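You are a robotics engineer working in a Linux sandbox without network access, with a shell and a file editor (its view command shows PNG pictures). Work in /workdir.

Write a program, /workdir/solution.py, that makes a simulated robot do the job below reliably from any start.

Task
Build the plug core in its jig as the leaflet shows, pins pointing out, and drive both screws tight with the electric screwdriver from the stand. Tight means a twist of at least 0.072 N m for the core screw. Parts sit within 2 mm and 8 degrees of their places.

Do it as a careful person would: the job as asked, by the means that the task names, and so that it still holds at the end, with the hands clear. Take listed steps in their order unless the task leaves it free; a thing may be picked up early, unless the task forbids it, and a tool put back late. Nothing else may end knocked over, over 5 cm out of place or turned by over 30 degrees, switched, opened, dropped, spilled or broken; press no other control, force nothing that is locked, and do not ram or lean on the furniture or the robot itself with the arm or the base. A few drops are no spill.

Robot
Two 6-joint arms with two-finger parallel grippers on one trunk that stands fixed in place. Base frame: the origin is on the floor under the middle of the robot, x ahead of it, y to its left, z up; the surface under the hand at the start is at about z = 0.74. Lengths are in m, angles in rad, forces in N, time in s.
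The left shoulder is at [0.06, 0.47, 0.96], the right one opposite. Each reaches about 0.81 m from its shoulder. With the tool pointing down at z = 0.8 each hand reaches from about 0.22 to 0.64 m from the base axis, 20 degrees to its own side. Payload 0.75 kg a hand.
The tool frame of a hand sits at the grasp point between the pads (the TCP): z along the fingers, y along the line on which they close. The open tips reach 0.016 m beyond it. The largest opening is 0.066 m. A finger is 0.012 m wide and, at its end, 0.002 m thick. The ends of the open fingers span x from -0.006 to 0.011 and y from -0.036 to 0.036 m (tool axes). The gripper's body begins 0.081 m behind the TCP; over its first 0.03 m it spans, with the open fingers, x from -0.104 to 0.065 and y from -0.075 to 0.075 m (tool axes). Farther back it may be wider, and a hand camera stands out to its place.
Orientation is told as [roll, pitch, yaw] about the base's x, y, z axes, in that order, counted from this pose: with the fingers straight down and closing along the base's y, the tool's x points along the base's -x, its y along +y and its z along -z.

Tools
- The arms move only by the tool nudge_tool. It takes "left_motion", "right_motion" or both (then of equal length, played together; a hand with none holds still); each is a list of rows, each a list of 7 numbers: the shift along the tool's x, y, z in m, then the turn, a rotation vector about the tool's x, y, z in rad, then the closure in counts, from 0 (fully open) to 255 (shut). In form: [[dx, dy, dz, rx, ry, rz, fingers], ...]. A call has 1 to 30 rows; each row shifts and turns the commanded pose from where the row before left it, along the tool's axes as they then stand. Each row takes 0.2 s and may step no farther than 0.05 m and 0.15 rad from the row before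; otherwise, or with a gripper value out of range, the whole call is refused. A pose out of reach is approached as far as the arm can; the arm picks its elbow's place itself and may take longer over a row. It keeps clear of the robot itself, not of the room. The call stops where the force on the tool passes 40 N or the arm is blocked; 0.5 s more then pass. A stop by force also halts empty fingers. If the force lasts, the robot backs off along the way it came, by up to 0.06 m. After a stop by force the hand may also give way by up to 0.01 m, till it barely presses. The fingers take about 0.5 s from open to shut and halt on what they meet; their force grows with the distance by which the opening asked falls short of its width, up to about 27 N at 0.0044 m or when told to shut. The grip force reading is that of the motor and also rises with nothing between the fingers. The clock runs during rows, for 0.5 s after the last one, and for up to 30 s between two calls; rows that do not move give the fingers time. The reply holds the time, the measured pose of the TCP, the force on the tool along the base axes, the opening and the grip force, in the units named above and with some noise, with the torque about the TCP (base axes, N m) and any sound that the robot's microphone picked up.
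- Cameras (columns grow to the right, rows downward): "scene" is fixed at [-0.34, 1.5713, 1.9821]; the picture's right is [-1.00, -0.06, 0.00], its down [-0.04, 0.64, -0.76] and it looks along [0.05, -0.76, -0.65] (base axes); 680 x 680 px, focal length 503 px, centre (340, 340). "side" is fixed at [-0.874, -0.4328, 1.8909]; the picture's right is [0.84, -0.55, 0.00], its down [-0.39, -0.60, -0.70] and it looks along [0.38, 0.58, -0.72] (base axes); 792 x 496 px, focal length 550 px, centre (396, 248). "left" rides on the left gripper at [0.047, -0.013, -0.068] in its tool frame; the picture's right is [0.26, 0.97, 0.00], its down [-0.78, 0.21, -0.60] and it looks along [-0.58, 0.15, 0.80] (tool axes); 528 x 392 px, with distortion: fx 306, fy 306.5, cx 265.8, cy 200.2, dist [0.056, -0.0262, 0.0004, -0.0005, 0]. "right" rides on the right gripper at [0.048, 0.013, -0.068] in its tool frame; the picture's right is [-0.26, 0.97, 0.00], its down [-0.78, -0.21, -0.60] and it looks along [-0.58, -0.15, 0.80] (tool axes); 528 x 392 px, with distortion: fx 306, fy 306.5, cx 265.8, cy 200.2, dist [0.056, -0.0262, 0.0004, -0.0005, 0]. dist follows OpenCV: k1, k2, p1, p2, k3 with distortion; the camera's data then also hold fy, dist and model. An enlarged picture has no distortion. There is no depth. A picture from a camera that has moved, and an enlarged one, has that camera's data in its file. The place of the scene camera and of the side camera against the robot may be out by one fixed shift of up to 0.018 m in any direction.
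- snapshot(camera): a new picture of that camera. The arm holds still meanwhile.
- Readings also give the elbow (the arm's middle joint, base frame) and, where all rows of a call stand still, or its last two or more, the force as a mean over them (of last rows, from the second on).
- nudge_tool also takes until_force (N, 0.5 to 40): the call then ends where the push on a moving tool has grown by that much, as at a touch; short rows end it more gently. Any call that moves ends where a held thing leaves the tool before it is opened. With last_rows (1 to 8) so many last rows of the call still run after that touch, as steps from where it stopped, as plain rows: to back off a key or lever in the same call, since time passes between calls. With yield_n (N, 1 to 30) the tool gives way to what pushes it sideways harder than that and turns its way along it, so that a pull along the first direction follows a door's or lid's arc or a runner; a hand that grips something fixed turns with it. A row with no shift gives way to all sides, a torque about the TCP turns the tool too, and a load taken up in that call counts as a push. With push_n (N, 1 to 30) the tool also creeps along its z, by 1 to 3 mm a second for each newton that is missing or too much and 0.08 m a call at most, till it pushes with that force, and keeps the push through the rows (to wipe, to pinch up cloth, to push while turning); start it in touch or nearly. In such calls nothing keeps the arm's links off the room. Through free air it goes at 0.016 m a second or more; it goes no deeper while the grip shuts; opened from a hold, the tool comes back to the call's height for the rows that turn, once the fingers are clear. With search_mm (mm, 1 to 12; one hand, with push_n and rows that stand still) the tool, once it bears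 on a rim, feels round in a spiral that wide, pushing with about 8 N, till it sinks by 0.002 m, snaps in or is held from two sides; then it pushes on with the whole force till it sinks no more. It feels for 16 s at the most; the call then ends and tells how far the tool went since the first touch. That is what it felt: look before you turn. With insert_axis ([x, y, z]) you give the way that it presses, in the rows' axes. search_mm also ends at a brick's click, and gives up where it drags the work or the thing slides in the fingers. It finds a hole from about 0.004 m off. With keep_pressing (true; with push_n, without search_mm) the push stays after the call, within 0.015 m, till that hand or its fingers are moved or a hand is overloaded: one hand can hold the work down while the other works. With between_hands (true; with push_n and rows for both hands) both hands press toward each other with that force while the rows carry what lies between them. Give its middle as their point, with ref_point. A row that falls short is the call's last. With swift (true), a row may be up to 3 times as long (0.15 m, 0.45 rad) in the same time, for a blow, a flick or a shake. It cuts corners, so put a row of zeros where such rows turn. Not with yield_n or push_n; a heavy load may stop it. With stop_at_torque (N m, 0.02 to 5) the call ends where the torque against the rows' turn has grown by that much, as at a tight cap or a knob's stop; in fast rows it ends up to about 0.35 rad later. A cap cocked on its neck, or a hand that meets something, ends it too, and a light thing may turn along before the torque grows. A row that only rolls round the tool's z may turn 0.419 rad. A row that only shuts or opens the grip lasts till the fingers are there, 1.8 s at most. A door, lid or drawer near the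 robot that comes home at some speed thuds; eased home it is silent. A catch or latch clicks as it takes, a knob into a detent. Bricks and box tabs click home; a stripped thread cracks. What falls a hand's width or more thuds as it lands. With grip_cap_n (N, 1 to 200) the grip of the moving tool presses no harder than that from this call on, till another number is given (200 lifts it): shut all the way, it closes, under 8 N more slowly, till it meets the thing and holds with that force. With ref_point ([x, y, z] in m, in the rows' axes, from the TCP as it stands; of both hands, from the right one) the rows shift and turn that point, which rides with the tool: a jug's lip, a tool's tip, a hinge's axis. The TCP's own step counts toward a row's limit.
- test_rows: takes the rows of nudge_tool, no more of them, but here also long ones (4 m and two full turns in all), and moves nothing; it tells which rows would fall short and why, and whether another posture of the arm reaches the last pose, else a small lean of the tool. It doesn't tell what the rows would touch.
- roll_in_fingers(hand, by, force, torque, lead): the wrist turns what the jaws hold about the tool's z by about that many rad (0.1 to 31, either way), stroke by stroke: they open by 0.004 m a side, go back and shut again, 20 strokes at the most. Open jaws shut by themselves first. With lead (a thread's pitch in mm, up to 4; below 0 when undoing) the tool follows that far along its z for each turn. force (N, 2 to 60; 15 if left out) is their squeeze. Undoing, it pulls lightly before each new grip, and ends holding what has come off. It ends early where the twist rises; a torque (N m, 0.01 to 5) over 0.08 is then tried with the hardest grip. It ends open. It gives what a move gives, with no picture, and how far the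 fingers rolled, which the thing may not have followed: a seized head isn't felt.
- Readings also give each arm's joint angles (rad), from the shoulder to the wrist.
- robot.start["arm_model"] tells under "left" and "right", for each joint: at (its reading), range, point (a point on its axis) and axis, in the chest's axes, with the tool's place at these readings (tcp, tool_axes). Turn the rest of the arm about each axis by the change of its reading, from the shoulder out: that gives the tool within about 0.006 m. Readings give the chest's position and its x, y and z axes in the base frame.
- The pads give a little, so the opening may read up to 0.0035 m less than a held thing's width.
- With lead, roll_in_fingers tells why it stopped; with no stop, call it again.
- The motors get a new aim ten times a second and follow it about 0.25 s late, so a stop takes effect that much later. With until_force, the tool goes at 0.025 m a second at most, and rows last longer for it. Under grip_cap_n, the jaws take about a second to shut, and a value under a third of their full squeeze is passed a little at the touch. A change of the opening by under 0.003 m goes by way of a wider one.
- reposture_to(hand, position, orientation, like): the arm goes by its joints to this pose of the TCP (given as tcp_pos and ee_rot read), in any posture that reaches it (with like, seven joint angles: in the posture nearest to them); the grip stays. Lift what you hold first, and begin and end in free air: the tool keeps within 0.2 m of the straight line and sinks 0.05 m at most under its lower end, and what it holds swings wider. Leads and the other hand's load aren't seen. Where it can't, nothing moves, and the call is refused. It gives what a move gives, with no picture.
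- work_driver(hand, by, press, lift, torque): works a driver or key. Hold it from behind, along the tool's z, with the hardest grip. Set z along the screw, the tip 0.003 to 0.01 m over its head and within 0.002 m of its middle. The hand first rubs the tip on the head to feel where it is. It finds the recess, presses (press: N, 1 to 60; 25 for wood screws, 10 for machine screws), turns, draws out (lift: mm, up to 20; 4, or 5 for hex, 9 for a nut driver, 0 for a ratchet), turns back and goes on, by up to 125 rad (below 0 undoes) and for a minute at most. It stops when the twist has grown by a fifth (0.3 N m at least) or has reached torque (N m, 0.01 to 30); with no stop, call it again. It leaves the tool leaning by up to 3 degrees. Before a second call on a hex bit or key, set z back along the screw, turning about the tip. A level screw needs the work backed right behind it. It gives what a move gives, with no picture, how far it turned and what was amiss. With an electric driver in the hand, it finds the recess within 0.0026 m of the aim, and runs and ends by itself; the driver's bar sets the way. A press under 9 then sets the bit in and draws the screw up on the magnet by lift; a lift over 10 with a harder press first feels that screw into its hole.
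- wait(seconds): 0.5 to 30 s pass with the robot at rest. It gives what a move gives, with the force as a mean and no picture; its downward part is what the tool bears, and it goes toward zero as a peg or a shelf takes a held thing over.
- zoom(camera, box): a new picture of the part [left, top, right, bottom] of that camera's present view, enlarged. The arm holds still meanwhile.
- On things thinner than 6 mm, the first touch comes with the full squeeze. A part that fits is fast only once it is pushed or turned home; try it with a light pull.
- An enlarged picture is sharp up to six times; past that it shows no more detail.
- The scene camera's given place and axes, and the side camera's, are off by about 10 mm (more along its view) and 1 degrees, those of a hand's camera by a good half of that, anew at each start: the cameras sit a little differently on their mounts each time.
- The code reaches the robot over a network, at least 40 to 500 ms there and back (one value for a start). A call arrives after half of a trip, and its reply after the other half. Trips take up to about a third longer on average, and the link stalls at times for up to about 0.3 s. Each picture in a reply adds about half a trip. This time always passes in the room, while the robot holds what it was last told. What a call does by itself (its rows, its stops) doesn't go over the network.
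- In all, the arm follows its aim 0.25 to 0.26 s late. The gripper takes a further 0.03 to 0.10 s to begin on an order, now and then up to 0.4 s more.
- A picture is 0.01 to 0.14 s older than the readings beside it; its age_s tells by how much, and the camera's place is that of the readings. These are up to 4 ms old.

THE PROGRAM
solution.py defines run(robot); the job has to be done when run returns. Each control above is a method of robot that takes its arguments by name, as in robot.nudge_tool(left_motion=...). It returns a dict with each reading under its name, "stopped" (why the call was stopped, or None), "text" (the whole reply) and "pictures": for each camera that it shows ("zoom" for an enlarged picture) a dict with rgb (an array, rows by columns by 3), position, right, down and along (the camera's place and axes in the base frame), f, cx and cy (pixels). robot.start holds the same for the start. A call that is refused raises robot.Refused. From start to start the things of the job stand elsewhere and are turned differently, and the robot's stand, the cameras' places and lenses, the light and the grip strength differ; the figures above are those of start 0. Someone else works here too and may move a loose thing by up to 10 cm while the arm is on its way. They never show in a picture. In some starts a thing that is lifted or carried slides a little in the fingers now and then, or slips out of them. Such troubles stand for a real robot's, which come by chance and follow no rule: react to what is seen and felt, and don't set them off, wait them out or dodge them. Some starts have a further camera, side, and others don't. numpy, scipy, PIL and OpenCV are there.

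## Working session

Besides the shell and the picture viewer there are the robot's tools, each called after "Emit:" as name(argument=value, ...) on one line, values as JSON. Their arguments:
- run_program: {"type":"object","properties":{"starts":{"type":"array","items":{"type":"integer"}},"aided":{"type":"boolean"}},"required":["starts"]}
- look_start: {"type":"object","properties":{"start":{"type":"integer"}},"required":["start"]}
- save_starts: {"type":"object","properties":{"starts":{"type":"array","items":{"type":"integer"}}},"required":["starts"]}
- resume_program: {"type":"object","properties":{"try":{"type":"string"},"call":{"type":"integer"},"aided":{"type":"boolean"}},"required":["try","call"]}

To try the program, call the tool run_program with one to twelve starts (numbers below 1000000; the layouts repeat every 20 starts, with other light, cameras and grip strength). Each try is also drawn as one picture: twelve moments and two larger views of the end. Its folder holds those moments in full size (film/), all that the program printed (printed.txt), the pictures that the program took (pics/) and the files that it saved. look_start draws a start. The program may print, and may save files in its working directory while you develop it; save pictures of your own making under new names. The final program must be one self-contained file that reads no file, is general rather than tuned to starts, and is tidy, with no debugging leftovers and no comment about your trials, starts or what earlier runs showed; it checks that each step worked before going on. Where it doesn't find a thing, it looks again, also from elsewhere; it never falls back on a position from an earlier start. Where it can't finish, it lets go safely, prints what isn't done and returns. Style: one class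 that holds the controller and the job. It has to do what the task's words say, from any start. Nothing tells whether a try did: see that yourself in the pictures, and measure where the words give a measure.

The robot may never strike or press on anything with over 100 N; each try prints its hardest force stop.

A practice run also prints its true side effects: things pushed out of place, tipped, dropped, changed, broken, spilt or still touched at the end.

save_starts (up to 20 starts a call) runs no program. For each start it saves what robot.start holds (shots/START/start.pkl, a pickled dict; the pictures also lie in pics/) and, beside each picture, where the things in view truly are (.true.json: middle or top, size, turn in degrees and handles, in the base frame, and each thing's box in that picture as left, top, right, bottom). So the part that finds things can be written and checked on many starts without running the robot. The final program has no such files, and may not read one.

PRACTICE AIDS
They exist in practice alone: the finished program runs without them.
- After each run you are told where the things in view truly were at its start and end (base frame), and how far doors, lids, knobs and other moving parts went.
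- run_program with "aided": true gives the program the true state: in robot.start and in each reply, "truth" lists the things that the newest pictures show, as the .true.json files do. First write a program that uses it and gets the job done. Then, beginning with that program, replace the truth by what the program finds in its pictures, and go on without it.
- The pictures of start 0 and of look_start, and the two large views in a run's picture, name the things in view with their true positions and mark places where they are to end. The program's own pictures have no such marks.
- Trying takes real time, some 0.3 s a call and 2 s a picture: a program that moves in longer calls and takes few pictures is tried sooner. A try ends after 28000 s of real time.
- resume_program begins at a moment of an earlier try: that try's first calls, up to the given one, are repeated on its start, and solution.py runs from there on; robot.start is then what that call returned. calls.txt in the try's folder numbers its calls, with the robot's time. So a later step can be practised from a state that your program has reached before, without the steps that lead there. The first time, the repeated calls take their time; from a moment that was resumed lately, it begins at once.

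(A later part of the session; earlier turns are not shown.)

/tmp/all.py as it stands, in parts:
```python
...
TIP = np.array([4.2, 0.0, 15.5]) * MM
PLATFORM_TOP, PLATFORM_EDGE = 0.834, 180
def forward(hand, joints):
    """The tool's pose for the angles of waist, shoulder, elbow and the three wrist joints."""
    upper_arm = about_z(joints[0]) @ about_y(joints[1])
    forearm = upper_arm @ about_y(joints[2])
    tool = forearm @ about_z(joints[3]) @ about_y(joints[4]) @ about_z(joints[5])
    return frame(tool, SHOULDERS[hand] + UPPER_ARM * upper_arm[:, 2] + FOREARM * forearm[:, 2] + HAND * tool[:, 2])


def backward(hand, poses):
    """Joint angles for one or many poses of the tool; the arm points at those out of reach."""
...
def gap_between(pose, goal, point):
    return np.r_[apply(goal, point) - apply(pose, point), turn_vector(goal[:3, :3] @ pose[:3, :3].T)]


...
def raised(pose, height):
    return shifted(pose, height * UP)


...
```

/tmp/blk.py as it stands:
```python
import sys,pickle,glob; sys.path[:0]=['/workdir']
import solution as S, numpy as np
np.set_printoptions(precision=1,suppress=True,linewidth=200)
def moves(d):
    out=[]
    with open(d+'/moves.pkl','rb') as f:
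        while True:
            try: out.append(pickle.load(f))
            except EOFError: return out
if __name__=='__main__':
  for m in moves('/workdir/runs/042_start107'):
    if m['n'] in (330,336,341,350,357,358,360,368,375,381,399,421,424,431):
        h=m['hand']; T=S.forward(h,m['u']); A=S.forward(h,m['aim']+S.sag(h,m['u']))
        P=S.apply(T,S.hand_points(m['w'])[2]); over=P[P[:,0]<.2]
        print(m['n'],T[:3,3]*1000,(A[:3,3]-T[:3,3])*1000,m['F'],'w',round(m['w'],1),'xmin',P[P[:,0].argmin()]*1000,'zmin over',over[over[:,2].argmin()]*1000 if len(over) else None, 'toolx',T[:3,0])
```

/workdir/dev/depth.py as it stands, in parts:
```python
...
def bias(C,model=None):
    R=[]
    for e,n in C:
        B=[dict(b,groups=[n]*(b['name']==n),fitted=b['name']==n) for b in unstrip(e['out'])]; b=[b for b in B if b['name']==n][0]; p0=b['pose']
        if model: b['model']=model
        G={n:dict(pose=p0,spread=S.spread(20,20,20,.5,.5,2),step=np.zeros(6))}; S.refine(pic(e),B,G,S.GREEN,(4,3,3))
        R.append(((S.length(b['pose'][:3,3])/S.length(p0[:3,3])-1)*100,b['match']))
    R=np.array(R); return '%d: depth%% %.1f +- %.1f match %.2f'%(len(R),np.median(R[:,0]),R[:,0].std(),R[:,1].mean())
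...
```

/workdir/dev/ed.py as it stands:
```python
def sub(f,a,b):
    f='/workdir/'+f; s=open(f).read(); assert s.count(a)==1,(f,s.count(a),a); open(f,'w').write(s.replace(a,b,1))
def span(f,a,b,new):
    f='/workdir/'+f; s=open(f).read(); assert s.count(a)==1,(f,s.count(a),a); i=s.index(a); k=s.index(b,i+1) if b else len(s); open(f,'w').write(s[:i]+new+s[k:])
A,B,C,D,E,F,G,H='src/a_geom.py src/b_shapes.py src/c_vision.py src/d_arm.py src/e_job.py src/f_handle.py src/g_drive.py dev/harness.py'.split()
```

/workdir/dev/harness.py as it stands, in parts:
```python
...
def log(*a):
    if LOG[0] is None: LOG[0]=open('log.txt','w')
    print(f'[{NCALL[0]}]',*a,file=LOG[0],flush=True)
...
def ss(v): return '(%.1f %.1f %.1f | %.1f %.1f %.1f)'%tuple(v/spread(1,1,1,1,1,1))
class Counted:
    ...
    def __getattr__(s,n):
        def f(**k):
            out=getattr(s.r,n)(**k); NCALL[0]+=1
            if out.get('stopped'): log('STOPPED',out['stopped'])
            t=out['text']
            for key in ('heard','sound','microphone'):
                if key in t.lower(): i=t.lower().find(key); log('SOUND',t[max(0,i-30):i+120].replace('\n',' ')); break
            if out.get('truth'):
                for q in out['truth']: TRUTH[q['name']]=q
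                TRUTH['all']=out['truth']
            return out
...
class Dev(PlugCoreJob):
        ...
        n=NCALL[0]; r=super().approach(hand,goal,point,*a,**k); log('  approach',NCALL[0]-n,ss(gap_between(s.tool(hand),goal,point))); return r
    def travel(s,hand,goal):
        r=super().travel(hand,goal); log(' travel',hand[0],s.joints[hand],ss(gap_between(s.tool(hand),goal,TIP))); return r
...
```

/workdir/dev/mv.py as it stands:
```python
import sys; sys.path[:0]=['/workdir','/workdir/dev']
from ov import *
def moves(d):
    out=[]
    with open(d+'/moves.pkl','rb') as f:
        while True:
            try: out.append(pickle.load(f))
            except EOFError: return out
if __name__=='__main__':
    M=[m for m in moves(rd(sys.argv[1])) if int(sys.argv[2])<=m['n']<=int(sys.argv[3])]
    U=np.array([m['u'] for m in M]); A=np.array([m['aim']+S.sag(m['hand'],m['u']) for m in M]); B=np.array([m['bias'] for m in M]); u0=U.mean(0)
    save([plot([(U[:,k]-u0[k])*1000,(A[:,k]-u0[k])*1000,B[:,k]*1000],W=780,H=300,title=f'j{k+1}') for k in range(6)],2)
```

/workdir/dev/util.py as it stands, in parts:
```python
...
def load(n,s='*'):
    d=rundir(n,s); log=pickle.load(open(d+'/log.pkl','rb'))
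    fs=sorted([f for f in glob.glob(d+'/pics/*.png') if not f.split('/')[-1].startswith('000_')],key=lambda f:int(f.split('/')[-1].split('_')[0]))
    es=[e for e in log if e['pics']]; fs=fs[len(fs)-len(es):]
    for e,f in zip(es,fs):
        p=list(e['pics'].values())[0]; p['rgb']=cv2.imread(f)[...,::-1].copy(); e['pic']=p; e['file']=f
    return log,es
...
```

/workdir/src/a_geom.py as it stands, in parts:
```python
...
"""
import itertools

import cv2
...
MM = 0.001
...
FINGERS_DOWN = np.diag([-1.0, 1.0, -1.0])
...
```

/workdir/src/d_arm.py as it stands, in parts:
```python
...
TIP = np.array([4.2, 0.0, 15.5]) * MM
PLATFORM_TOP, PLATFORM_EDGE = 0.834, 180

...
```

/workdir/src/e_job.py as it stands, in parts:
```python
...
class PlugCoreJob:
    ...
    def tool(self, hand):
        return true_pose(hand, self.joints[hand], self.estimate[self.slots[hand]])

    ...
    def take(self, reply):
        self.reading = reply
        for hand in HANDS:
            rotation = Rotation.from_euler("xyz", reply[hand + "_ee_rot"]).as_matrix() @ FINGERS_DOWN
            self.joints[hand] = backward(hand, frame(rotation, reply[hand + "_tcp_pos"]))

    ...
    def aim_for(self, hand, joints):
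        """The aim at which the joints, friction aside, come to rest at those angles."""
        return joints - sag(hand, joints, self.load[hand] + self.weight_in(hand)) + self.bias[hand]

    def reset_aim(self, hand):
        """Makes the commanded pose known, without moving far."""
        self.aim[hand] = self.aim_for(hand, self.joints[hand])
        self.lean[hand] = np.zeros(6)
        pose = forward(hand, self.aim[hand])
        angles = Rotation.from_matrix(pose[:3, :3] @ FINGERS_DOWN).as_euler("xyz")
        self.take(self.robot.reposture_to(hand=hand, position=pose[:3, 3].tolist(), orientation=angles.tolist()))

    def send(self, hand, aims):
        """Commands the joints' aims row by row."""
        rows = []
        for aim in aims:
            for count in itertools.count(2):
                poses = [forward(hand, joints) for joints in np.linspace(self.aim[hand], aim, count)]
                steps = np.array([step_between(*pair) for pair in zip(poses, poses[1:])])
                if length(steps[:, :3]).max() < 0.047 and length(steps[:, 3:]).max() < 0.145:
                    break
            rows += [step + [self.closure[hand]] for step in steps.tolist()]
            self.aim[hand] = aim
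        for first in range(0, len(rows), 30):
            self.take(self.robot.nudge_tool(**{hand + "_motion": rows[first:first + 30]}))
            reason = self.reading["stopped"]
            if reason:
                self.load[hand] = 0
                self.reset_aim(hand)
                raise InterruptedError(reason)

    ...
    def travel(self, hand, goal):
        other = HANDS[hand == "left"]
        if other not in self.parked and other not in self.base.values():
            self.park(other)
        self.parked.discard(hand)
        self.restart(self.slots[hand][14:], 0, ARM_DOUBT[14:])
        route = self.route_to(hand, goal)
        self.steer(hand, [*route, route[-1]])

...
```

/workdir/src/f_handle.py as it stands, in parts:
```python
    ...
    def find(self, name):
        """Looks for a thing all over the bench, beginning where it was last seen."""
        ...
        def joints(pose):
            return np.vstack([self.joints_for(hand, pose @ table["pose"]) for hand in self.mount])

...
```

```bash
cd /workdir && awk '/DROP divider/{f=1} f' runs/042_start114/log.txt | grep -E "DROP|MISHAP|IDENT|PLAN|pinch|SITS|PUT|TRUTH" | sed -E "s/TRUTH.*\('e shell'([^)]*)\).*\('divider'([^)]*)\).*/T shell\1 div\2/" | cut -c1-190 | head -40; echo; awk '/DROP second fork/{f=1} f' runs/042_start118/log.txt | grep -E "DROP|MISHAP|IDENT|PLAN|pinch|SITS|PUT" | cut -c1-200 | head -24
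```

```text
[358] DROP divider [348.77  23.18 807.4 ]
[360] MISHAP dropped divider
[360] T shell, 370, 85, 758, -91.0, 0 div, 368, 18, 748, -90.0, 90
[380]  IDENT divider False 12s F95 [1. 1. 1.] [369.  58. 760.] t90; L83 [1.   0.91 0.84] [369.  58. 759.] t87; TRUE [(368, 18, 748, 90)]
[391]  IDENT divider False 8s L-21 [0.95 0.53 0.07] [365.  80. 777.] t93; F-28 [0.67 0.18 0.36] [370.  82. 768.] t0; TRUE [(368, 18, 748, 90)]
[406]  IDENT divider True 18s F168 [0.68 0.69 0.68] [371.  15. 742.] t90; L167 [0.85 0.76 0.65] [368.  15. 743.] t97; TRUE [(368, 18, 748, 90)]
[406] MISHAP no hand can get at the divider
[406] T shell, 370, 85, 758, -91.0, 0 div, 368, 18, 748, -90.0, 90
[428]  IDENT divider True 12s L333 [0.9  0.87 0.94] [367.  14. 748.] t87; L328 [0.99 0.8  0.9 ] [366.  15. 749.] t94; TRUE [(368, 18, 748, 90)]
[428] PLAN divider left lean -1 (np.int64(16), 0) at (358.5 14.3 747.7 | 86.7 -33.1 91.5) jig 14.0s
[437] MISHAP the divider is not where it was
[437] T shell, 370, 85, 758, -91.0, 0 div, 368, 18, 748, -90.0, 90
[460]  IDENT divider True 11s F187 [0.95 0.94 0.88] [368.  57. 762.] t90; F151 [0.96 0.96 0.78] [368.  58. 760.] t90; TRUE [(368, 18, 748, 90)]
[460] PLAN divider left lean 45 (np.int64(26), 0) at (367.6 65.1 761.6 | 90.0 0.0 -0.7) None 0.3s
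[475]   pinch divider 26 22.9
[479] PUT DOWN divider
[519]  IDENT divider True 8s F353 [0.77 0.77 0.73] [252.  -7. 742.] t90; F342 [0.72 0.78 0.75] [254.  -6. 742.] t90; TRUE [(368, 18, 748, 90)]
[519] PLAN divider right lean -36 (np.int64(26), 0) at (259.3 -11.2 741.5 | 90.0 0.0 -120.6) None 0.3s
[546]   pinch divider 26 34.9
[546] MISHAP the fingers missed the divider
[546] T shell, 254, -7, 746, 59.0, 0 div, 368, 18, 748, -90.0, 90
[564]  IDENT divider False 7s F271 [0.72 0.68 0.62] [257. -12. 748.] t0; F249 [0.74 0.74 0.54] [269.   6. 742.] t90; TRUE [(368, 18, 748, 90)]
[580]  IDENT divider True 9s F348 [0.86 0.69 0.67] [251.  -9. 742.] t90; F323 [0.84 0.65 0.67] [251.  -9. 742.] t90; TRUE [(368, 18, 748, 90)]
[580] PLAN divider right lean -36 (np.int64(26), 0) at (244.6 -4.9 741.5 | 90.0 0.0 59.0) None 0.3s
[592] MISHAP the divider is not where it was
[592] T shell, 254, -7, 746, 59.0, 0 div, 368, 18, 748, -90.0, 90
[609]  IDENT divider True 8s F357 [0.79 0.77 0.69] [256.  -6. 742.] t90; F277 [0.76 0.75 0.58] [252.  -8. 742.] t90; TRUE [(368, 18, 748, 90)]
[609] PLAN divider right lean -36 (np.int64(26), 0) at (249.8 -1.4 741.5 | 90.0 0.0 54.3) None 0.3s
[621] MISHAP the divider is not where it was
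[621] T shell, 254, -7, 746, 59.0, 0 div, 368, 18, 748, -90.0, 90
[646]  IDENT divider True 9s F414 [0.8  0.83 0.67] [257.  -9. 742.] t90; F407 [0.79 0.83 0.67] [257.  -9. 742.] t90; TRUE [(368, 18, 748, 90)]
[646] PLAN divider right lean -36 (np.int64(26), 0) at (250.2 -4.7 741.5 | 90.0 0.0 59.0) None 0.3s
[657] MISHAP the divider is not where it was
[657] T shell, 254, -7, 746, 59.0, 0 div, 368, 18, 748, -90.0, 90
[681]  IDENT divider True 8s F350 [0.75 0.75 0.77] [254.  -9. 742.] t90; F332 [0.75 0.74 0.75] [255.  -8. 742.] t90; TRUE [(368, 18, 748, 90)]
[681] PLAN divider right lean -39 (np.int64(26), 0) at (261.2 -12.6 741.5 | 90.0 0.0 -118.9) None 0.3s
[699]   pinch divider 26 31.7
[699] MISHAP the fingers missed the divider
[699] T shell, 255, -7, 746, 59.0, 0 div, 368, 18, 748, -90.0, 90
[714]  IDENT divider True 7s F361 [0.78 0.82 0.59] [254.  -8. 742.] t90; F360 [0.77 0.81 0.6 ] [254.  -7. 742.] t90; TRUE [(368, 18, 748, 90)]

[294] DROP second fork [ 373.01 -199.45  804.35]
[296] MISHAP dropped second fork
[359]  IDENT second fork False 9s L-34 [0.03 0.55 0.28] [420.  40. 761.] t115; L-76 [0.   0.51 0.09] [419.  48. 751.] t160; TRUE [(477, -16, 764, 0), (373, -196, 752, 90)]
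[396]  IDENT second fork False 10s L2 [0.91 0.03 0.17] [471. -15. 766.] t163; L-2 [0.57 0.22 0.43] [472. -14. 764.] t165; TRUE [(477, -16, 764, 0), (373, -196, 752, 90)]
[437]  IDENT second fork False 8s L-9 [0.51 0.29 0.53] [470. -13. 766.] t15; L-30 [0.59 0.08 0.33] [469. -13. 767.] t166; TRUE [(477, -16, 764, 0), (373, -196, 752, 90)]
[450]  IDENT second fork True 15s F180 [0.69 0.84 0.64] [ 371. -197.  748.] t180; F175 [0.66 0.85 0.62] [ 372. -196.  748.] t180; TRUE [(477, -16, 764, 0), (373, -196, 752, 90)]
[450] PLAN second fork right lean 40 (np.int64(4), 0) at (371.0 -197.2 756.0 | 180.0 0.0 -110.0) None 17.6s
[454] MISHAP the second fork is not where it was
[489]  IDENT second fork False 15s F121 [0.96 0.75 1.  ] [ 374. -199.  742.] t90; F109 [0.98 0.75 0.98] [ 373. -199.  742.] t90; TRUE [(477, -16, 764, 0), (373, -196, 752, 90)]
[521]  IDENT second fork False 7s L-35 [0.6  0.09 0.09] [470. -14. 770.] t18; TRUE [(477, -16, 764, 0), (373, -196, 752, 90)]
[530]  IDENT second fork False 9s L-113 [0.   0.21 0.11] [425.  47. 754.] t92; L-113 [0.   0.23 0.17] [425.  51. 760.] t135; TRUE [(477, -16, 764, 0), (373, -196, 752, 90)]
[566]  IDENT second fork False 10s L-6 [1.   0.29 0.39] [472. -15. 766.] t14; L-9 [0.74 0.14 0.26] [470. -12. 766.] t35; TRUE [(477, -16, 764, 0), (373, -196, 752, 90)]
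[578]  IDENT second fork False 11s L7 [0.72 0.65 0.3 ] [472. -13. 767.] t10; F-9 [0.83 0.31 0.06] [473. -14. 772.] t0; TRUE [(477, -16, 764, 0), (373, -196, 752, 90)]
[619]  IDENT second fork False 8s L-52 [0.78 0.35 0.31] [422.   3. 763.] t81; TRUE [(477, -16, 764, 0), (373, -196, 752, 90)]
[625]  IDENT second fork False 9s L-2 [0.44 0.43 0.  ] [471. -14. 765.] t3; L-11 [0.05 0.78 0.23] [468. -15. 770.] t39; TRUE [(477, -16, 764, 0), (373, -196, 752, 90)]
[691] MISHAP the second fork is nowhere to be seen
[787]  IDENT second fork False 11s L7 [0.67 0.54 0.31] [473. -12. 766.] t90; L0 [0.79 0.09 0.32] [472. -14. 767.] t149; TRUE [(477, -16, 764, 0), (373, -196, 752, 90)]
[799]  IDENT second fork False 11s L47 [0.78 0.28 0.44] [470. -14. 769.] t39; L2 [1.   0.49 0.56] [471. -15. 765.] t13; TRUE [(477, -16, 764, 0), (373, -196, 752, 90)]
[837]  IDENT second fork False 8s L-4 [0.77 0.51 0.28] [423.   0. 761.] t92; L-57 [0.72 0.58 0.15] [422.  -0. 763.] t92; TRUE [(477, -16, 764, 0), (373, -196, 752, 90)]
[843]  IDENT second fork False 9s L23 [0.84 1.   0.47] [475. -14. 764.] t41; L21 [0.35 0.83 0.62] [470. -15. 769.] t36; TRUE [(477, -16, 764, 0), (373, -196, 752, 90)]
[855]  IDENT second fork False 14s L27 [0.69 0.72 0.25] [ 373. -199.  750.] t165; L10 [0.69 0.65 0.24] [ 374. -196.  750.] t143; TRUE [(477, -16, 764, 0), (373, -196, 752, 90)]
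[920] MISHAP the second fork is nowhere to be seen
```

```bash
cd /workdir && grep -E "^\[(39[2-9]|40[0-6]|41[0-9]|42[0-9]|43[0-7])\]" runs/042_start114/log.txt | grep -E "close [lr]|study . jig.*divider" | cut -c1-230; grep -E "^\[(29[6-9]|3[01][0-9]|4[4-8][0-9])\]" runs/042_start118/log.txt | grep -E "close [lr].* -(19|20)" | cut -c1-200
```

```text
[395]   close r divider [421.83 -75.37 745.31] ['L0.54/131'] 2.3s
[397]   close r divider [362.58  53.84 770.05] ['L0.89/306', 'L0.80/101', 'F0.70/86'] 3.2s
[400]   close r divider [367.85  31.93 769.14] ['F0.66/371', 'L0.62/325', 'L0.58/427'] 3.4s
[406]   close l divider [367.85  31.93 769.14] ['L0.95/336', 'L0.93/275', 'L0.89/287'] 3.3s
[412]   close l divider [367.21  80.48 765.48] ['L0.88/366', 'F0.86/227', 'L0.97/206'] 3.1s
[414]   close l divider [413.91  81.41 757.15] ['L0.86/303', 'L0.86/268', 'L0.81/278'] 2.6s
[416]   close l divider [361.65  13.64 745.64] ['F0.99/260', 'L1.00/354', 'L0.99/288'] 2.8s
[422]   close r divider [365.84  15.7  741.37] ['L0.84/610', 'L0.86/492', 'L0.87/482'] 3.1s
[428]   close l divider [365.84  15.7  741.37] ['L0.95/362', 'L0.91/378', 'L0.89/368'] 2.5s
[432]   study l jig 0.91/760 (0.6 -0.9 1.5 | 0.3 -0.1 -0.2) shell 0.92/1226 (-0.0 0.2 0.0 | 0.0 0.0 -0.9) first fork 0.93/163 (-0.2 -0.2 0.0 | 0.0 -0.0 0.2) second fork 0.92/123 (-0.3 0.3 0.0 | -0.0 -0.0 -0.9) divider 0.69/383 (-0
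[433]   study l jig 0.96/772 (0.2 -0.7 1.0 | 0.3 -0.0 -0.0) shell 0.92/986 (0.2 -0.0 -0.0 | 0.0 0.0 -1.1) first fork 0.93/126 (-0.0 -0.2 0.0 | 0.0 -0.0 -0.2) second fork 0.89/129 (0.0 0.3 -0.0 | -0.0 0.0 -0.6) divider 0.72/279 (0.
[436]   study l jig 0.99/512 (-0.7 -1.1 1.0 | -0.1 -0.0 -0.2) shell 1.00/20 (0.0 0.1 -0.0 | -0.0 0.0 0.5) divider 0.66/538 (-0.1 -0.3 -0.0 | -1.3 0.7 1.3)
[437]   study l jig 0.92/840 (-0.2 0.0 0.6 | 0.3 -0.1 -0.5) shell 0.89/1070 (0.2 0.4 -0.0 | -0.0 -0.0 -0.6) first fork 0.90/142 (-0.0 -0.5 0.0 | 0.0 -0.0 -0.1) second fork 0.86/138 (-0.0 0.3 -0.0 | -0.0 -0.0 -1.5) divider 0.68/354
[304]   close r second fork [ 369.04 -193.88  756.1 ] ['L0.56/426', 'L0.56/386', 'F0.54/407'] 4.6s
[308]   close r second fork [ 369.96 -194.83  755.74] ['L0.49/386', 'L0.47/453', 'L0.42/330'] 4.8s
[313]   close r second fork [ 369.7  -192.96  756.13] ['F0.56/370', 'L0.55/343', 'F0.51/340'] 4.4s
[317]   close r second fork [ 369.33 -194.48  755.74] ['L0.60/439', 'L0.53/436', 'L0.53/308'] 4.0s
[444]   close r second fork [ 368.77 -192.92  755.58] ['L0.71/426', 'F0.62/415', 'F0.60/388'] 4.6s
[447]   close r second fork [ 363.74 -191.27  755.59] ['F0.59/495', 'L0.61/506', 'L0.58/481'] 4.1s
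[450]   close r second fork [ 363.74 -191.27  755.59] ['F0.56/508', 'L0.56/508', 'F0.53/485'] 4.8s
[464]   close r second fork [ 369.09 -194.31  755.61] ['L0.57/433', 'F0.55/405', 'F0.52/391'] 4.9s
[468]   close r second fork [ 368.48 -193.44  756.12] ['L0.48/413', 'L0.48/342', 'L0.48/412'] 5.2s
[473]   close r second fork [ 370.74 -194.89  756.19] ['F0.00/0', 'F0.00/0', 'L0.00/0'] 5.2s
[477]   close r second fork [ 369.56 -194.31  755.35] ['L0.62/430', 'F0.58/305', 'L0.60/288'] 4.7s
[483]   close r second fork [ 368.56 -193.81  755.19] ['L0.84/221', 'F0.59/470', 'L0.55/490'] 4.7s
```

```bash
cd /workdir && python dev/ov.py 42_114 416 422 428 432 436 460 && cp v/m.png v/m1.png && python dev/ov.py 42_118 304 308 313 444 447 483 && python -c "
import cv2,numpy as np
a,b=cv2.imread('v/m1.png'),cv2.imread('v/m.png'); cv2.imwrite('v/m.png',np.vstack([a,b]))"
```

```text
(no output)
```

View /workdir/v/m.png

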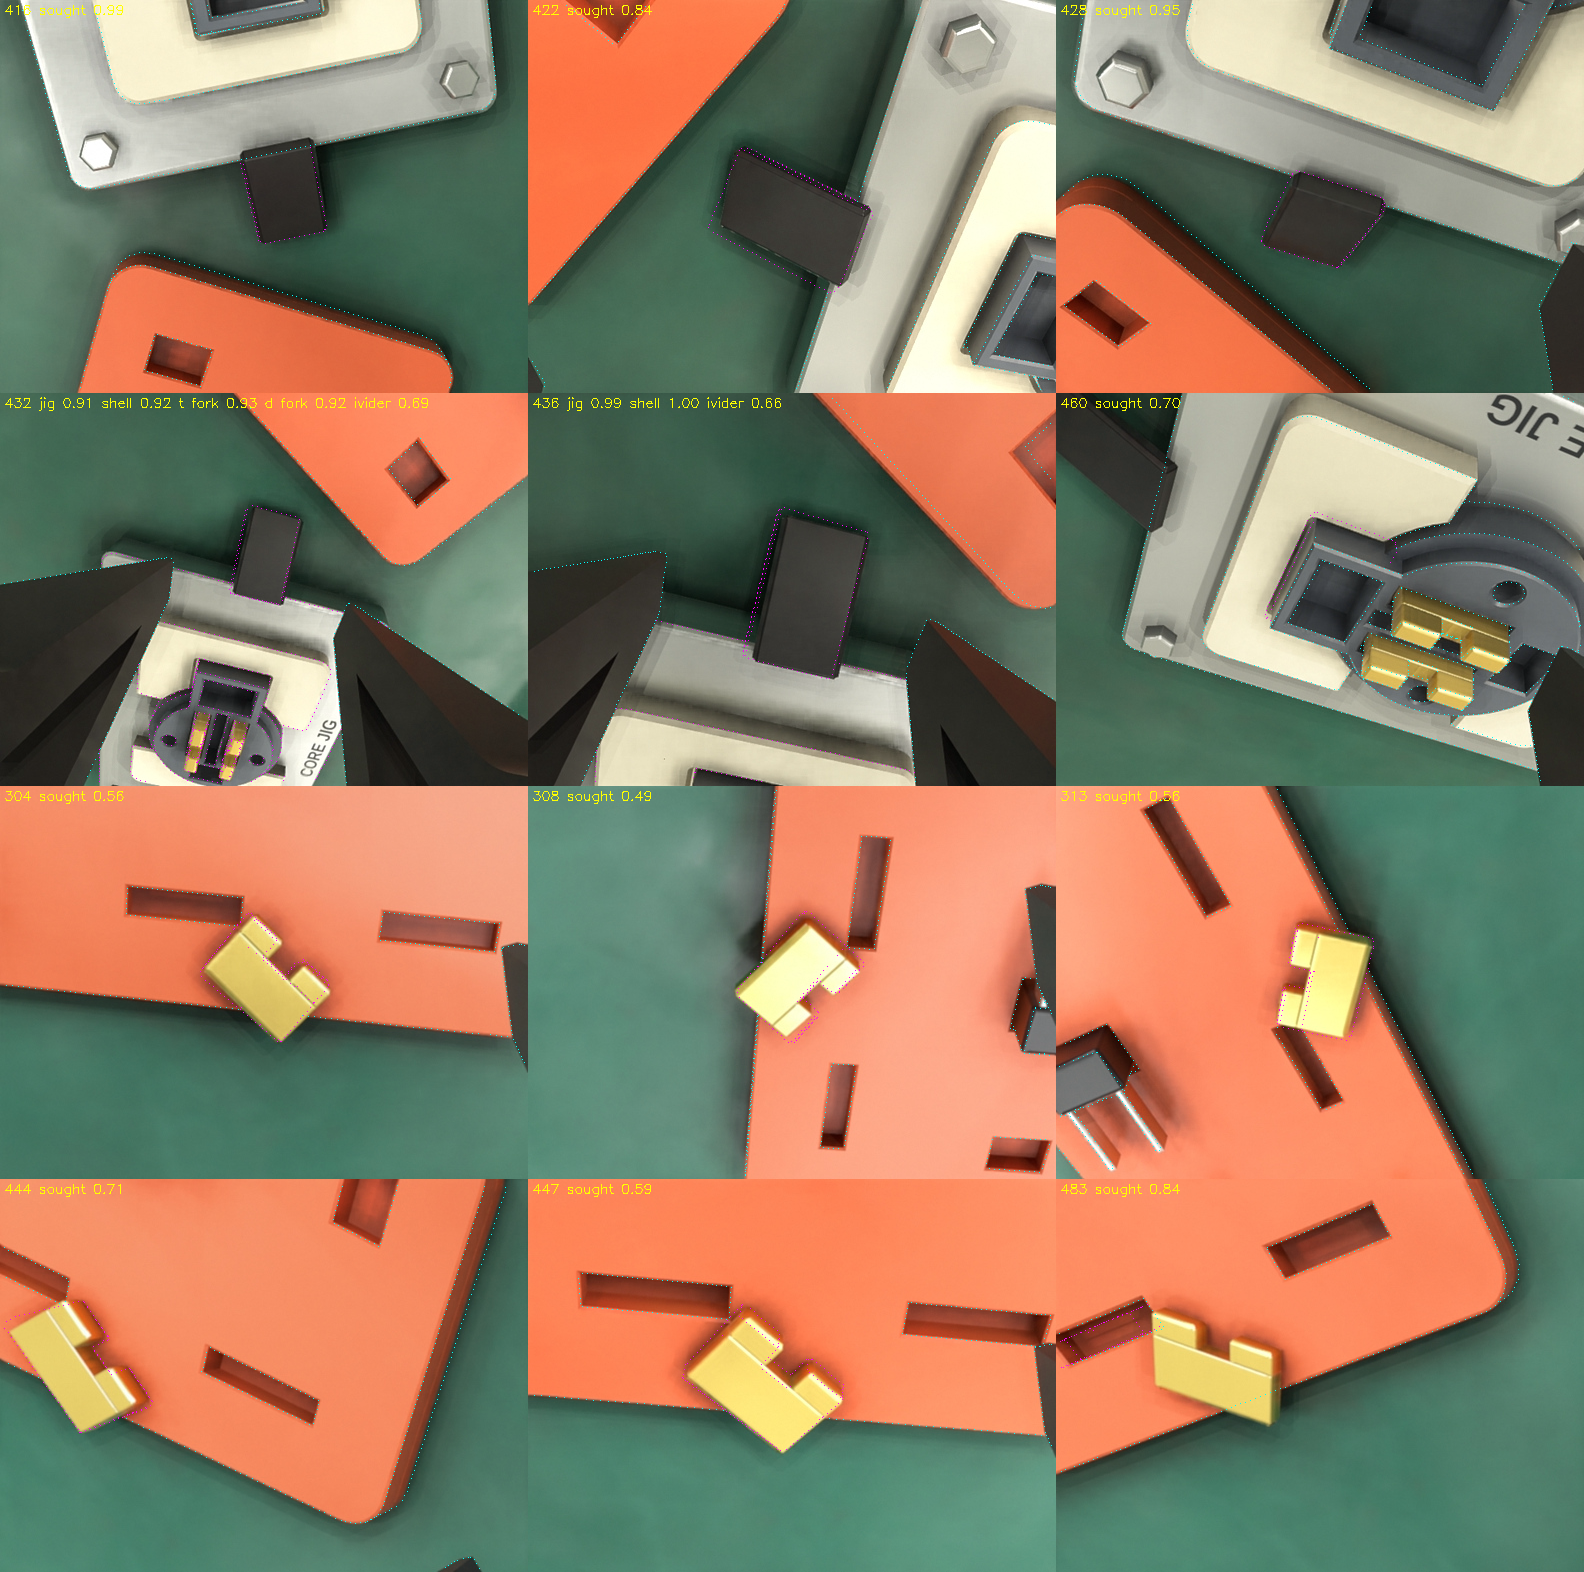

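```bash
cd /workdir/dev && python - <<'X'
from ed import *
span(E,"    def reset_aim(self, hand):","    def send(self, hand, aims):",'''    def reset_aim(self, hand):
        """Makes the commanded pose known, without moving far."""
        self.lean[hand], self.load[hand] = np.zeros(6), 0.0
        for height in range(0, 60, 5):
            pose = raised(forward(hand, self.aim_for(hand, self.joints[hand])), height * MM)
            angles = Rotation.from_matrix(pose[:3, :3] @ FINGERS_DOWN).as_euler("xyz").tolist()
            with contextlib.suppress(self.robot.Refused):
                self.take(self.robot.reposture_to(hand=hand, position=pose[:3, 3].tolist(), orientation=angles))
                self.aim[hand] = backward(hand, pose)
                return
        raise RuntimeError(f"the {hand} arm cannot move from where it is")

''')
sub(E,'''            reason = self.reading["stopped"]
            if reason:
                self.load[hand] = 0
                self.reset_aim(hand)
''','''            shortfalls = [text for key, text in self.reading.items() if key.startswith(hand + " hand out of reach")]
            for reason in filter(None, [self.reading["stopped"], *shortfalls]):
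                self.reset_aim(hand)
''')
sub(A,"import itertools\n","import contextlib\nimport itertools\n")
sub(H,"            t=out['text']\n","            t=out['text']\n            if 'out of reach' in t: i=t.find('out of reach'); log('SHORT',t[i+40:i+240].split('\\n')[0])\n")
X
ls /workdir/dev; cd /workdir; grep -E "^\[3[3-6][0-9]\]" runs/042_start117/log.txt | grep -E "travel|approach|PLAN|lower" | cut -c1-150
```

```text
base.py
bk.py
c1.py
depth.py
drop.py
drv.pkl
e2.py
e3.py
e4.py
e5.py
e6.py
e7.py
e8.py
ed.py
feelstat.py
fing.pkl
full.py
h2.py
h3.py
h4.py
h5.py
h6.py
harness.py
heldstat.py
hold.py
holds.pkl
holdset.py
hv.py
kin.py
lay.py
m1.py
m10.py
m11.py
m12.py
m13.py
m14.py
m2.py
m3.py
m4.py
m5.py
m6.py
m7.py
m8.py
m9.py
mod.py
mont.py
mv.py
ov.py
p1.py
p2.py
p3.py
p4.py
quick.py
st.py
stall.py
standv.pkl
t1.py
t2.py
t3.py
t4.py
t5.py
t6.py
t7.py
t8.py
t9.py
top.py
util.py
wire.py
x.py
[332]  travel r [0.82 1.04 0.82 0.04 1.1  0.03] (-1.0 0.0 -2.9 | -0.2 0.2 -0.3)
[333] PLAN cutout right lean -18 (np.int64(12), 0) at (427.0 -125.0 740.0 | 0.0 0.0 -147.4) None 0.2s
[335]  travel r [ 0.76  0.75  1.5  -0.08  0.58  0.33] (-4.0 -2.2 -4.8 | -0.4 0.5 -0.4)
[338]   approach 2 (-1.0 -0.2 -1.4 | 0.0 -0.1 0.4)
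[340]   approach 1 (0.3 -0.6 -0.6 | -0.2 0.2 -0.2)
[348]   lower 7 (0.0 0.8 -0.4 | -0.2 0.0 0.0) [ 0.1 -0.2  1.2] 
[353]   approach 3 (0.3 0.5 1.5 | 0.1 -0.1 0.1)
[354]   approach 1 (0.6 1.8 0.1 | 0.2 0.0 0.2)
[356]  travel r [ 0.56  1.06  0.71  0.33  1.21 -1.06] (1.3 -1.2 -4.0 | -0.5 0.1 -0.3)
[358]  travel r [ 0.78  1.24  0.51  0.24  1.22 -0.81] (3.0 2.4 4.9 | 0.4 -0.4 -0.2)
[362]   approach 3 (-1.5 -1.1 0.1 | -0.2 0.6 0.1)
[367]   approach 4 (0.2 -1.5 0.4 | -0.1 -0.0 -0.3)
[368]   lower 1 (0.1 -0.9 0.3 | -0.1 0.1 -0.3) [1.1 3.4 1.2] (1.1 0.4 9.1 | 5.1 -5.9 0.3)
[369]   lower 1 (0.7 0.2 0.9 | 0.0 0.1 -0.3) [-3.6 -2.7  2. ] (1.1 0.2 6.9 | 5.1 -6.0 0.3)
```

```bash
cd /workdir && python - <<'X'
import sys,glob; sys.path[:0]=['/tmp']
from blk import *
for d in ('042_start117','033_start21','033_start36','032_start42'):
  M=moves('/workdir/runs/'+d); print(d)
  for h in S.HANDS:
    m=[q for q in M if q['hand']==h]
    for c in np.array_split(np.arange(len(m)),5): print(h,m[c[0]]['n'],np.median([m[i]['bias'] for i in c],0)*1000,end=' | ')
    print()
X
cat dev/st.py | head -30; head -30 dev/t9.py
```

```text
042_start117
left 4 [-1.9 -2.8  7.  -1.4 -1.5 -1.1] | left 854 [-0.8 -7.9 14.1 -2.1 -5.3  0.9] | left 1096 [ 2.1 -9.  14.8 -0.4 -5.3  2.5] | left 1339 [ -1.  -19.8  25.   -8.9 -16.2  10.9] | left 1564 [ -0.4 -25.   25.   -6.3 -16.2   9.1] | 
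right 5 [-1.   0.6  7.4  1.2 -3.1 -0.9] | right 223 [-0.9  2.7 -6.2 -1.8 -1.3  0.7] | right 335 [-0.9  4.3 -2.9 -1.1  1.4 -0.2] | right 471 [-1.6  4.4 -6.4 -2.5 -1.3 -1.6] | right 594 [-1.6  1.   3.2  1.   0.4  0.4] | 
033_start21
left 3 [-2.2 -7.2  6.5 -0.2 -2.4  0.3] | left 166 [-2.1 -5.4  9.6 -1.2 -4.   0. ] | left 274 [-3.5 -8.5 13.2 -1.  -9.7 -1.7] | left 380 [ -2.2 -12.3  18.9  -6.5 -11.2   4.9] | left 482 [ -3.9 -13.5  21.8  -3.7 -11.5   0.8] | 
right 4 [-0.  -1.3  3.2  1.3 -0.3 -0.9] | right 596 [-1.3 -7.8  0.9  3.3  2.7  2.8] | right 617 [-0.1 -0.1  1.4  1.8  1.8  4.1] | right 645 [-0.8  3.9  2.1  7.5  3.  -4.1] | right 671 [-1.   6.9  0.5  7.9  3.4 -2.5] | 
033_start36
left 3 [ 0.   1.1  1.2 -0.2  0.6 -0.3] | left 149 [0.3 1.  0.1 1.  0.8 0.9] | left 228 [ 0.7  2.8 -3.9 -0.6  2.4 -1.8] | left 675 [ 1.3  1.2 -3.7 -1.4  1.6  0.2] | left 818 [  2.1   6.4 -14.3  -1.8   6.3  -0.6] | 
right 4 [ -9.9   3.9 -10.8  -0.4   4.1  -1.9] | right 363 [-14.5   2.6 -10.4   0.5   6.9  -5.4] | right 491 [-13.9   4.2 -13.6   5.6   6.1 -12.9] | right 606 [-13.5   3.   -9.7   1.6   9.7   1.1] | right 928 [-10.2  -2.3  -6.7   3.2  -0.9   6.5] | 
032_start42
left 4 [ -0.7   5.7 -12.5  -1.6   0.8  -1.9] | left 85 [ 1.6 -1.3  0.7 -2.7 -2.   0.9] | left 108 [ 1.6 -1.3  0.7 -1.3 -1.8  0.7] | left 454 [ 1.4 -2.5  3.7  0.8  0.9 -3.4] | left 477 [ 0.8 -3.1  6.2  2.1  0.9 -3.4] | 
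right 5 [-1.5  3.8 -4.3 -3.8 -1.4 -0.5] | right 249 [ 0.4  5.4 -9.4 -2.6  0.4 -1.1] | right 399 [  0.2  10.  -11.8  -1.7   0.8   0.4] | right 600 [ -0.2  13.3 -16.    1.    0.4   2.8] | right 756 [  0.2  18.6 -14.6   2.6   2.2   1.9] | 
import sys; sys.path[:0]=['/workdir/dev']
from mv import *
def state(r,n):
    j=S.PlugCoreJob.__new__(S.PlugCoreJob); j.__dict__.update(pickle.load(open(rd(r)+f'/state{n}.pkl','rb'))); return j
def flat(e,T,xr,yr,s,tick=10):
    p=pic(e); X,Y=np.meshgrid(np.arange(xr[0],xr[1],1/s),np.arange(yr[1],yr[0],-1/s))
    im=cv2.remap(p['rgb'].astype('u1'),S.project(p,S.apply(T,np.stack([X,Y,0*X],-1)/1000)).astype('f'),None,cv2.INTER_CUBIC)
    for x in range(-200,201,tick):
        for y in range(-200,201,tick): cv2.circle(im,(int(round((x-xr[0])*s)),int(round((yr[1]-y)*s))),2 if x==0==y else 1,(0,255,255),-1)
    return im
def body(e,n): return [b for b in e['out'] if b['name']==n][0]
def run(robot):
    j=Dev(Counted(robot)); h='right'; out=[]; rng=np.random.default_rng(1)
    j.reset_aim(h)
    for P in (hand_pose((0.36,-0.05,0.85),0.3,-0.1),hand_pose((0.30,-0.2,0.84),1.0,-0.1)):
        j.steer(h,j.route_to(h,P))
        a0=j.aim[h].copy(); d=np.zeros(6)
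        for k in range(110):
            if k%4!=3: d=0.8*d+rng.normal(size=6)*PLAY**0.5*0.11
            a=a0+d; j.send(h,[a]); e=dict(aim=a.copy(),u=j.joints[h].copy(),r={k:v for k,v in j.reading.items() if k not in('pictures','truth')})
            if k<14: e['z']=j.robot.zoom(camera=h,box=[200,150,300,225])['pictures']['zoom']; del e['z']['rgb']
            out.append(e)
    pickle.dump(out,open('out.pkl','wb'))
```

```bash
cd /workdir/dev && python - <<'X'
from ed import *
span(E,"    def reset_aim(self, hand):","    def send(self, hand, aims):",'''    def reset_aim(self, hand):
        """Makes the commanded pose known, without moving far; stops and long runs of rows let it stray."""
        self.lean[hand], self.bias[hand], self.load[hand] = np.zeros(6), np.zeros(6), 0.0
        for height in range(0, 60, 5):
            pose = raised(forward(hand, self.aim_for(hand, self.joints[hand])), height * MM)
            angles = Rotation.from_matrix(pose[:3, :3] @ FINGERS_DOWN).as_euler("xyz")
            with contextlib.suppress(self.robot.Refused):
                self.take(self.robot.reposture_to(hand=hand, position=pose[:3, 3].tolist(), orientation=angles.tolist(),
                                                  like=list(self.reading[hand + "_joint angles"])))
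                self.aim[hand] = backward(hand, pose)
                return
        raise RuntimeError(f"the {hand} arm cannot move from where it is")

''')
sub(E,'''        self.parked.discard(hand)
''','''        self.parked.discard(hand)
        if abs(self.bias[hand]).max() > 0.012 and hand not in self.base.values():
            self.reset_aim(hand)
''')
sub(D,"PLATFORM_TOP, PLATFORM_EDGE = 0.834, 180","PLATFORM_TOP, PLATFORM_EDGE = 0.842, 190")
sub(H,"    def travel(s,hand,goal):","    def reset_aim(s,hand):\n        b,t=s.bias[hand],s.tool(hand); super().reset_aim(hand); log(' RESET',hand,b*1000,ss(gap_between(t,s.tool(hand),TIP)))\n    def travel(s,hand,goal):")
X
cat util.py | head -30; cat mv.py | head -20; ls /workdir/runs/042_start114/pics | head -5;  ls /workdir/runs/042_start114/pics | wc -l; du -sh /workdir/runs; df -h /workdir | tail -1
```

```text
import pickle,glob,cv2,numpy as np,json
from scipy.spatial.transform import Rotation as Ro
np.set_printoptions(precision=3,suppress=True,linewidth=200)
def rundir(n,s='*'): return glob.glob(f'/workdir/runs/{n:03d}_start{s}')[0]
def load(n,s='*'):
    d=rundir(n,s); log=pickle.load(open(d+'/log.pkl','rb'))
    fs=sorted([f for f in glob.glob(d+'/pics/*.png') if not f.split('/')[-1].startswith('000_')],key=lambda f:int(f.split('/')[-1].split('_')[0]))
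    es=[e for e in log if e['pics']]; fs=fs[len(fs)-len(es):]
    for e,f in zip(es,fs):
        p=list(e['pics'].values())[0]; p['rgb']=cv2.imread(f)[...,::-1].copy(); e['pic']=p; e['file']=f
    return log,es
def proj(p,P):
    d=P-p['position']; x=d@p['right'];y=d@p['down'];z=d@p['along']
    x=x/z;y=y/z
    if 'dist' in p:
        k1,k2,p1,p2,k3=p['dist'];r2=x*x+y*y;k=1+k1*r2+k2*r2*r2
        x,y=x*k+2*p1*x*y+p2*(r2+2*x*x),y*k+p1*(r2+2*y*y)+2*p2*x*y
    return (x*p['f']+p['cx']).astype('f'),(y*p.get('fy',p['f'])+p['cy']).astype('f')
def grid(T,cols):
    H=max(t.shape[0] for t in T);W=max(t.shape[1] for t in T)
    T=[np.pad(t,((0,H-t.shape[0]),(0,W-t.shape[1]),(0,0))) for t in T]
    while len(T)%cols: T.append(T[0]*0)
    return np.vstack([np.hstack(T[i:i+cols]) for i in range(0,len(T),cols)])
def save(T,cols,name='m'): cv2.imwrite(f'/workdir/v/{name}.png',grid(T,cols)[...,::-1])
def rect(p,T,xr,yr,s,tick=10):
    X,Y=np.meshgrid(np.arange(xr[0],xr[1],1/s),np.arange(yr[1],yr[0],-1/s))
    P=np.stack([X,Y,0*X],-1)/1000@T[:3,:3].T+T[:3,3]
    im=cv2.remap(p['rgb'],*proj(p,P),cv2.INTER_CUBIC)
    for x in range(-200,201,tick):
        for y in range(-200,201,tick):
import sys; sys.path[:0]=['/workdir','/workdir/dev']
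from ov import *
def moves(d):
    out=[]
    with open(d+'/moves.pkl','rb') as f:
        while True:
            try: out.append(pickle.load(f))
            except EOFError: return out
if __name__=='__main__':
    M=[m for m in moves(rd(sys.argv[1])) if int(sys.argv[2])<=m['n']<=int(sys.argv[3])]
    U=np.array([m['u'] for m in M]); A=np.array([m['aim']+S.sag(m['hand'],m['u']) for m in M]); B=np.array([m['bias'] for m in M]); u0=U.mean(0)
    save([plot([(U[:,k]-u0[k])*1000,(A[:,k]-u0[k])*1000,B[:,k]*1000],W=780,H=300,title=f'j{k+1}') for k in range(6)],2)
000_left.json
000_left.png
000_right.json
000_right.png
000_scene.json
490
3.3G	/workdir/runs
/dev/vda        252G  4.9G   77G   6% /
```

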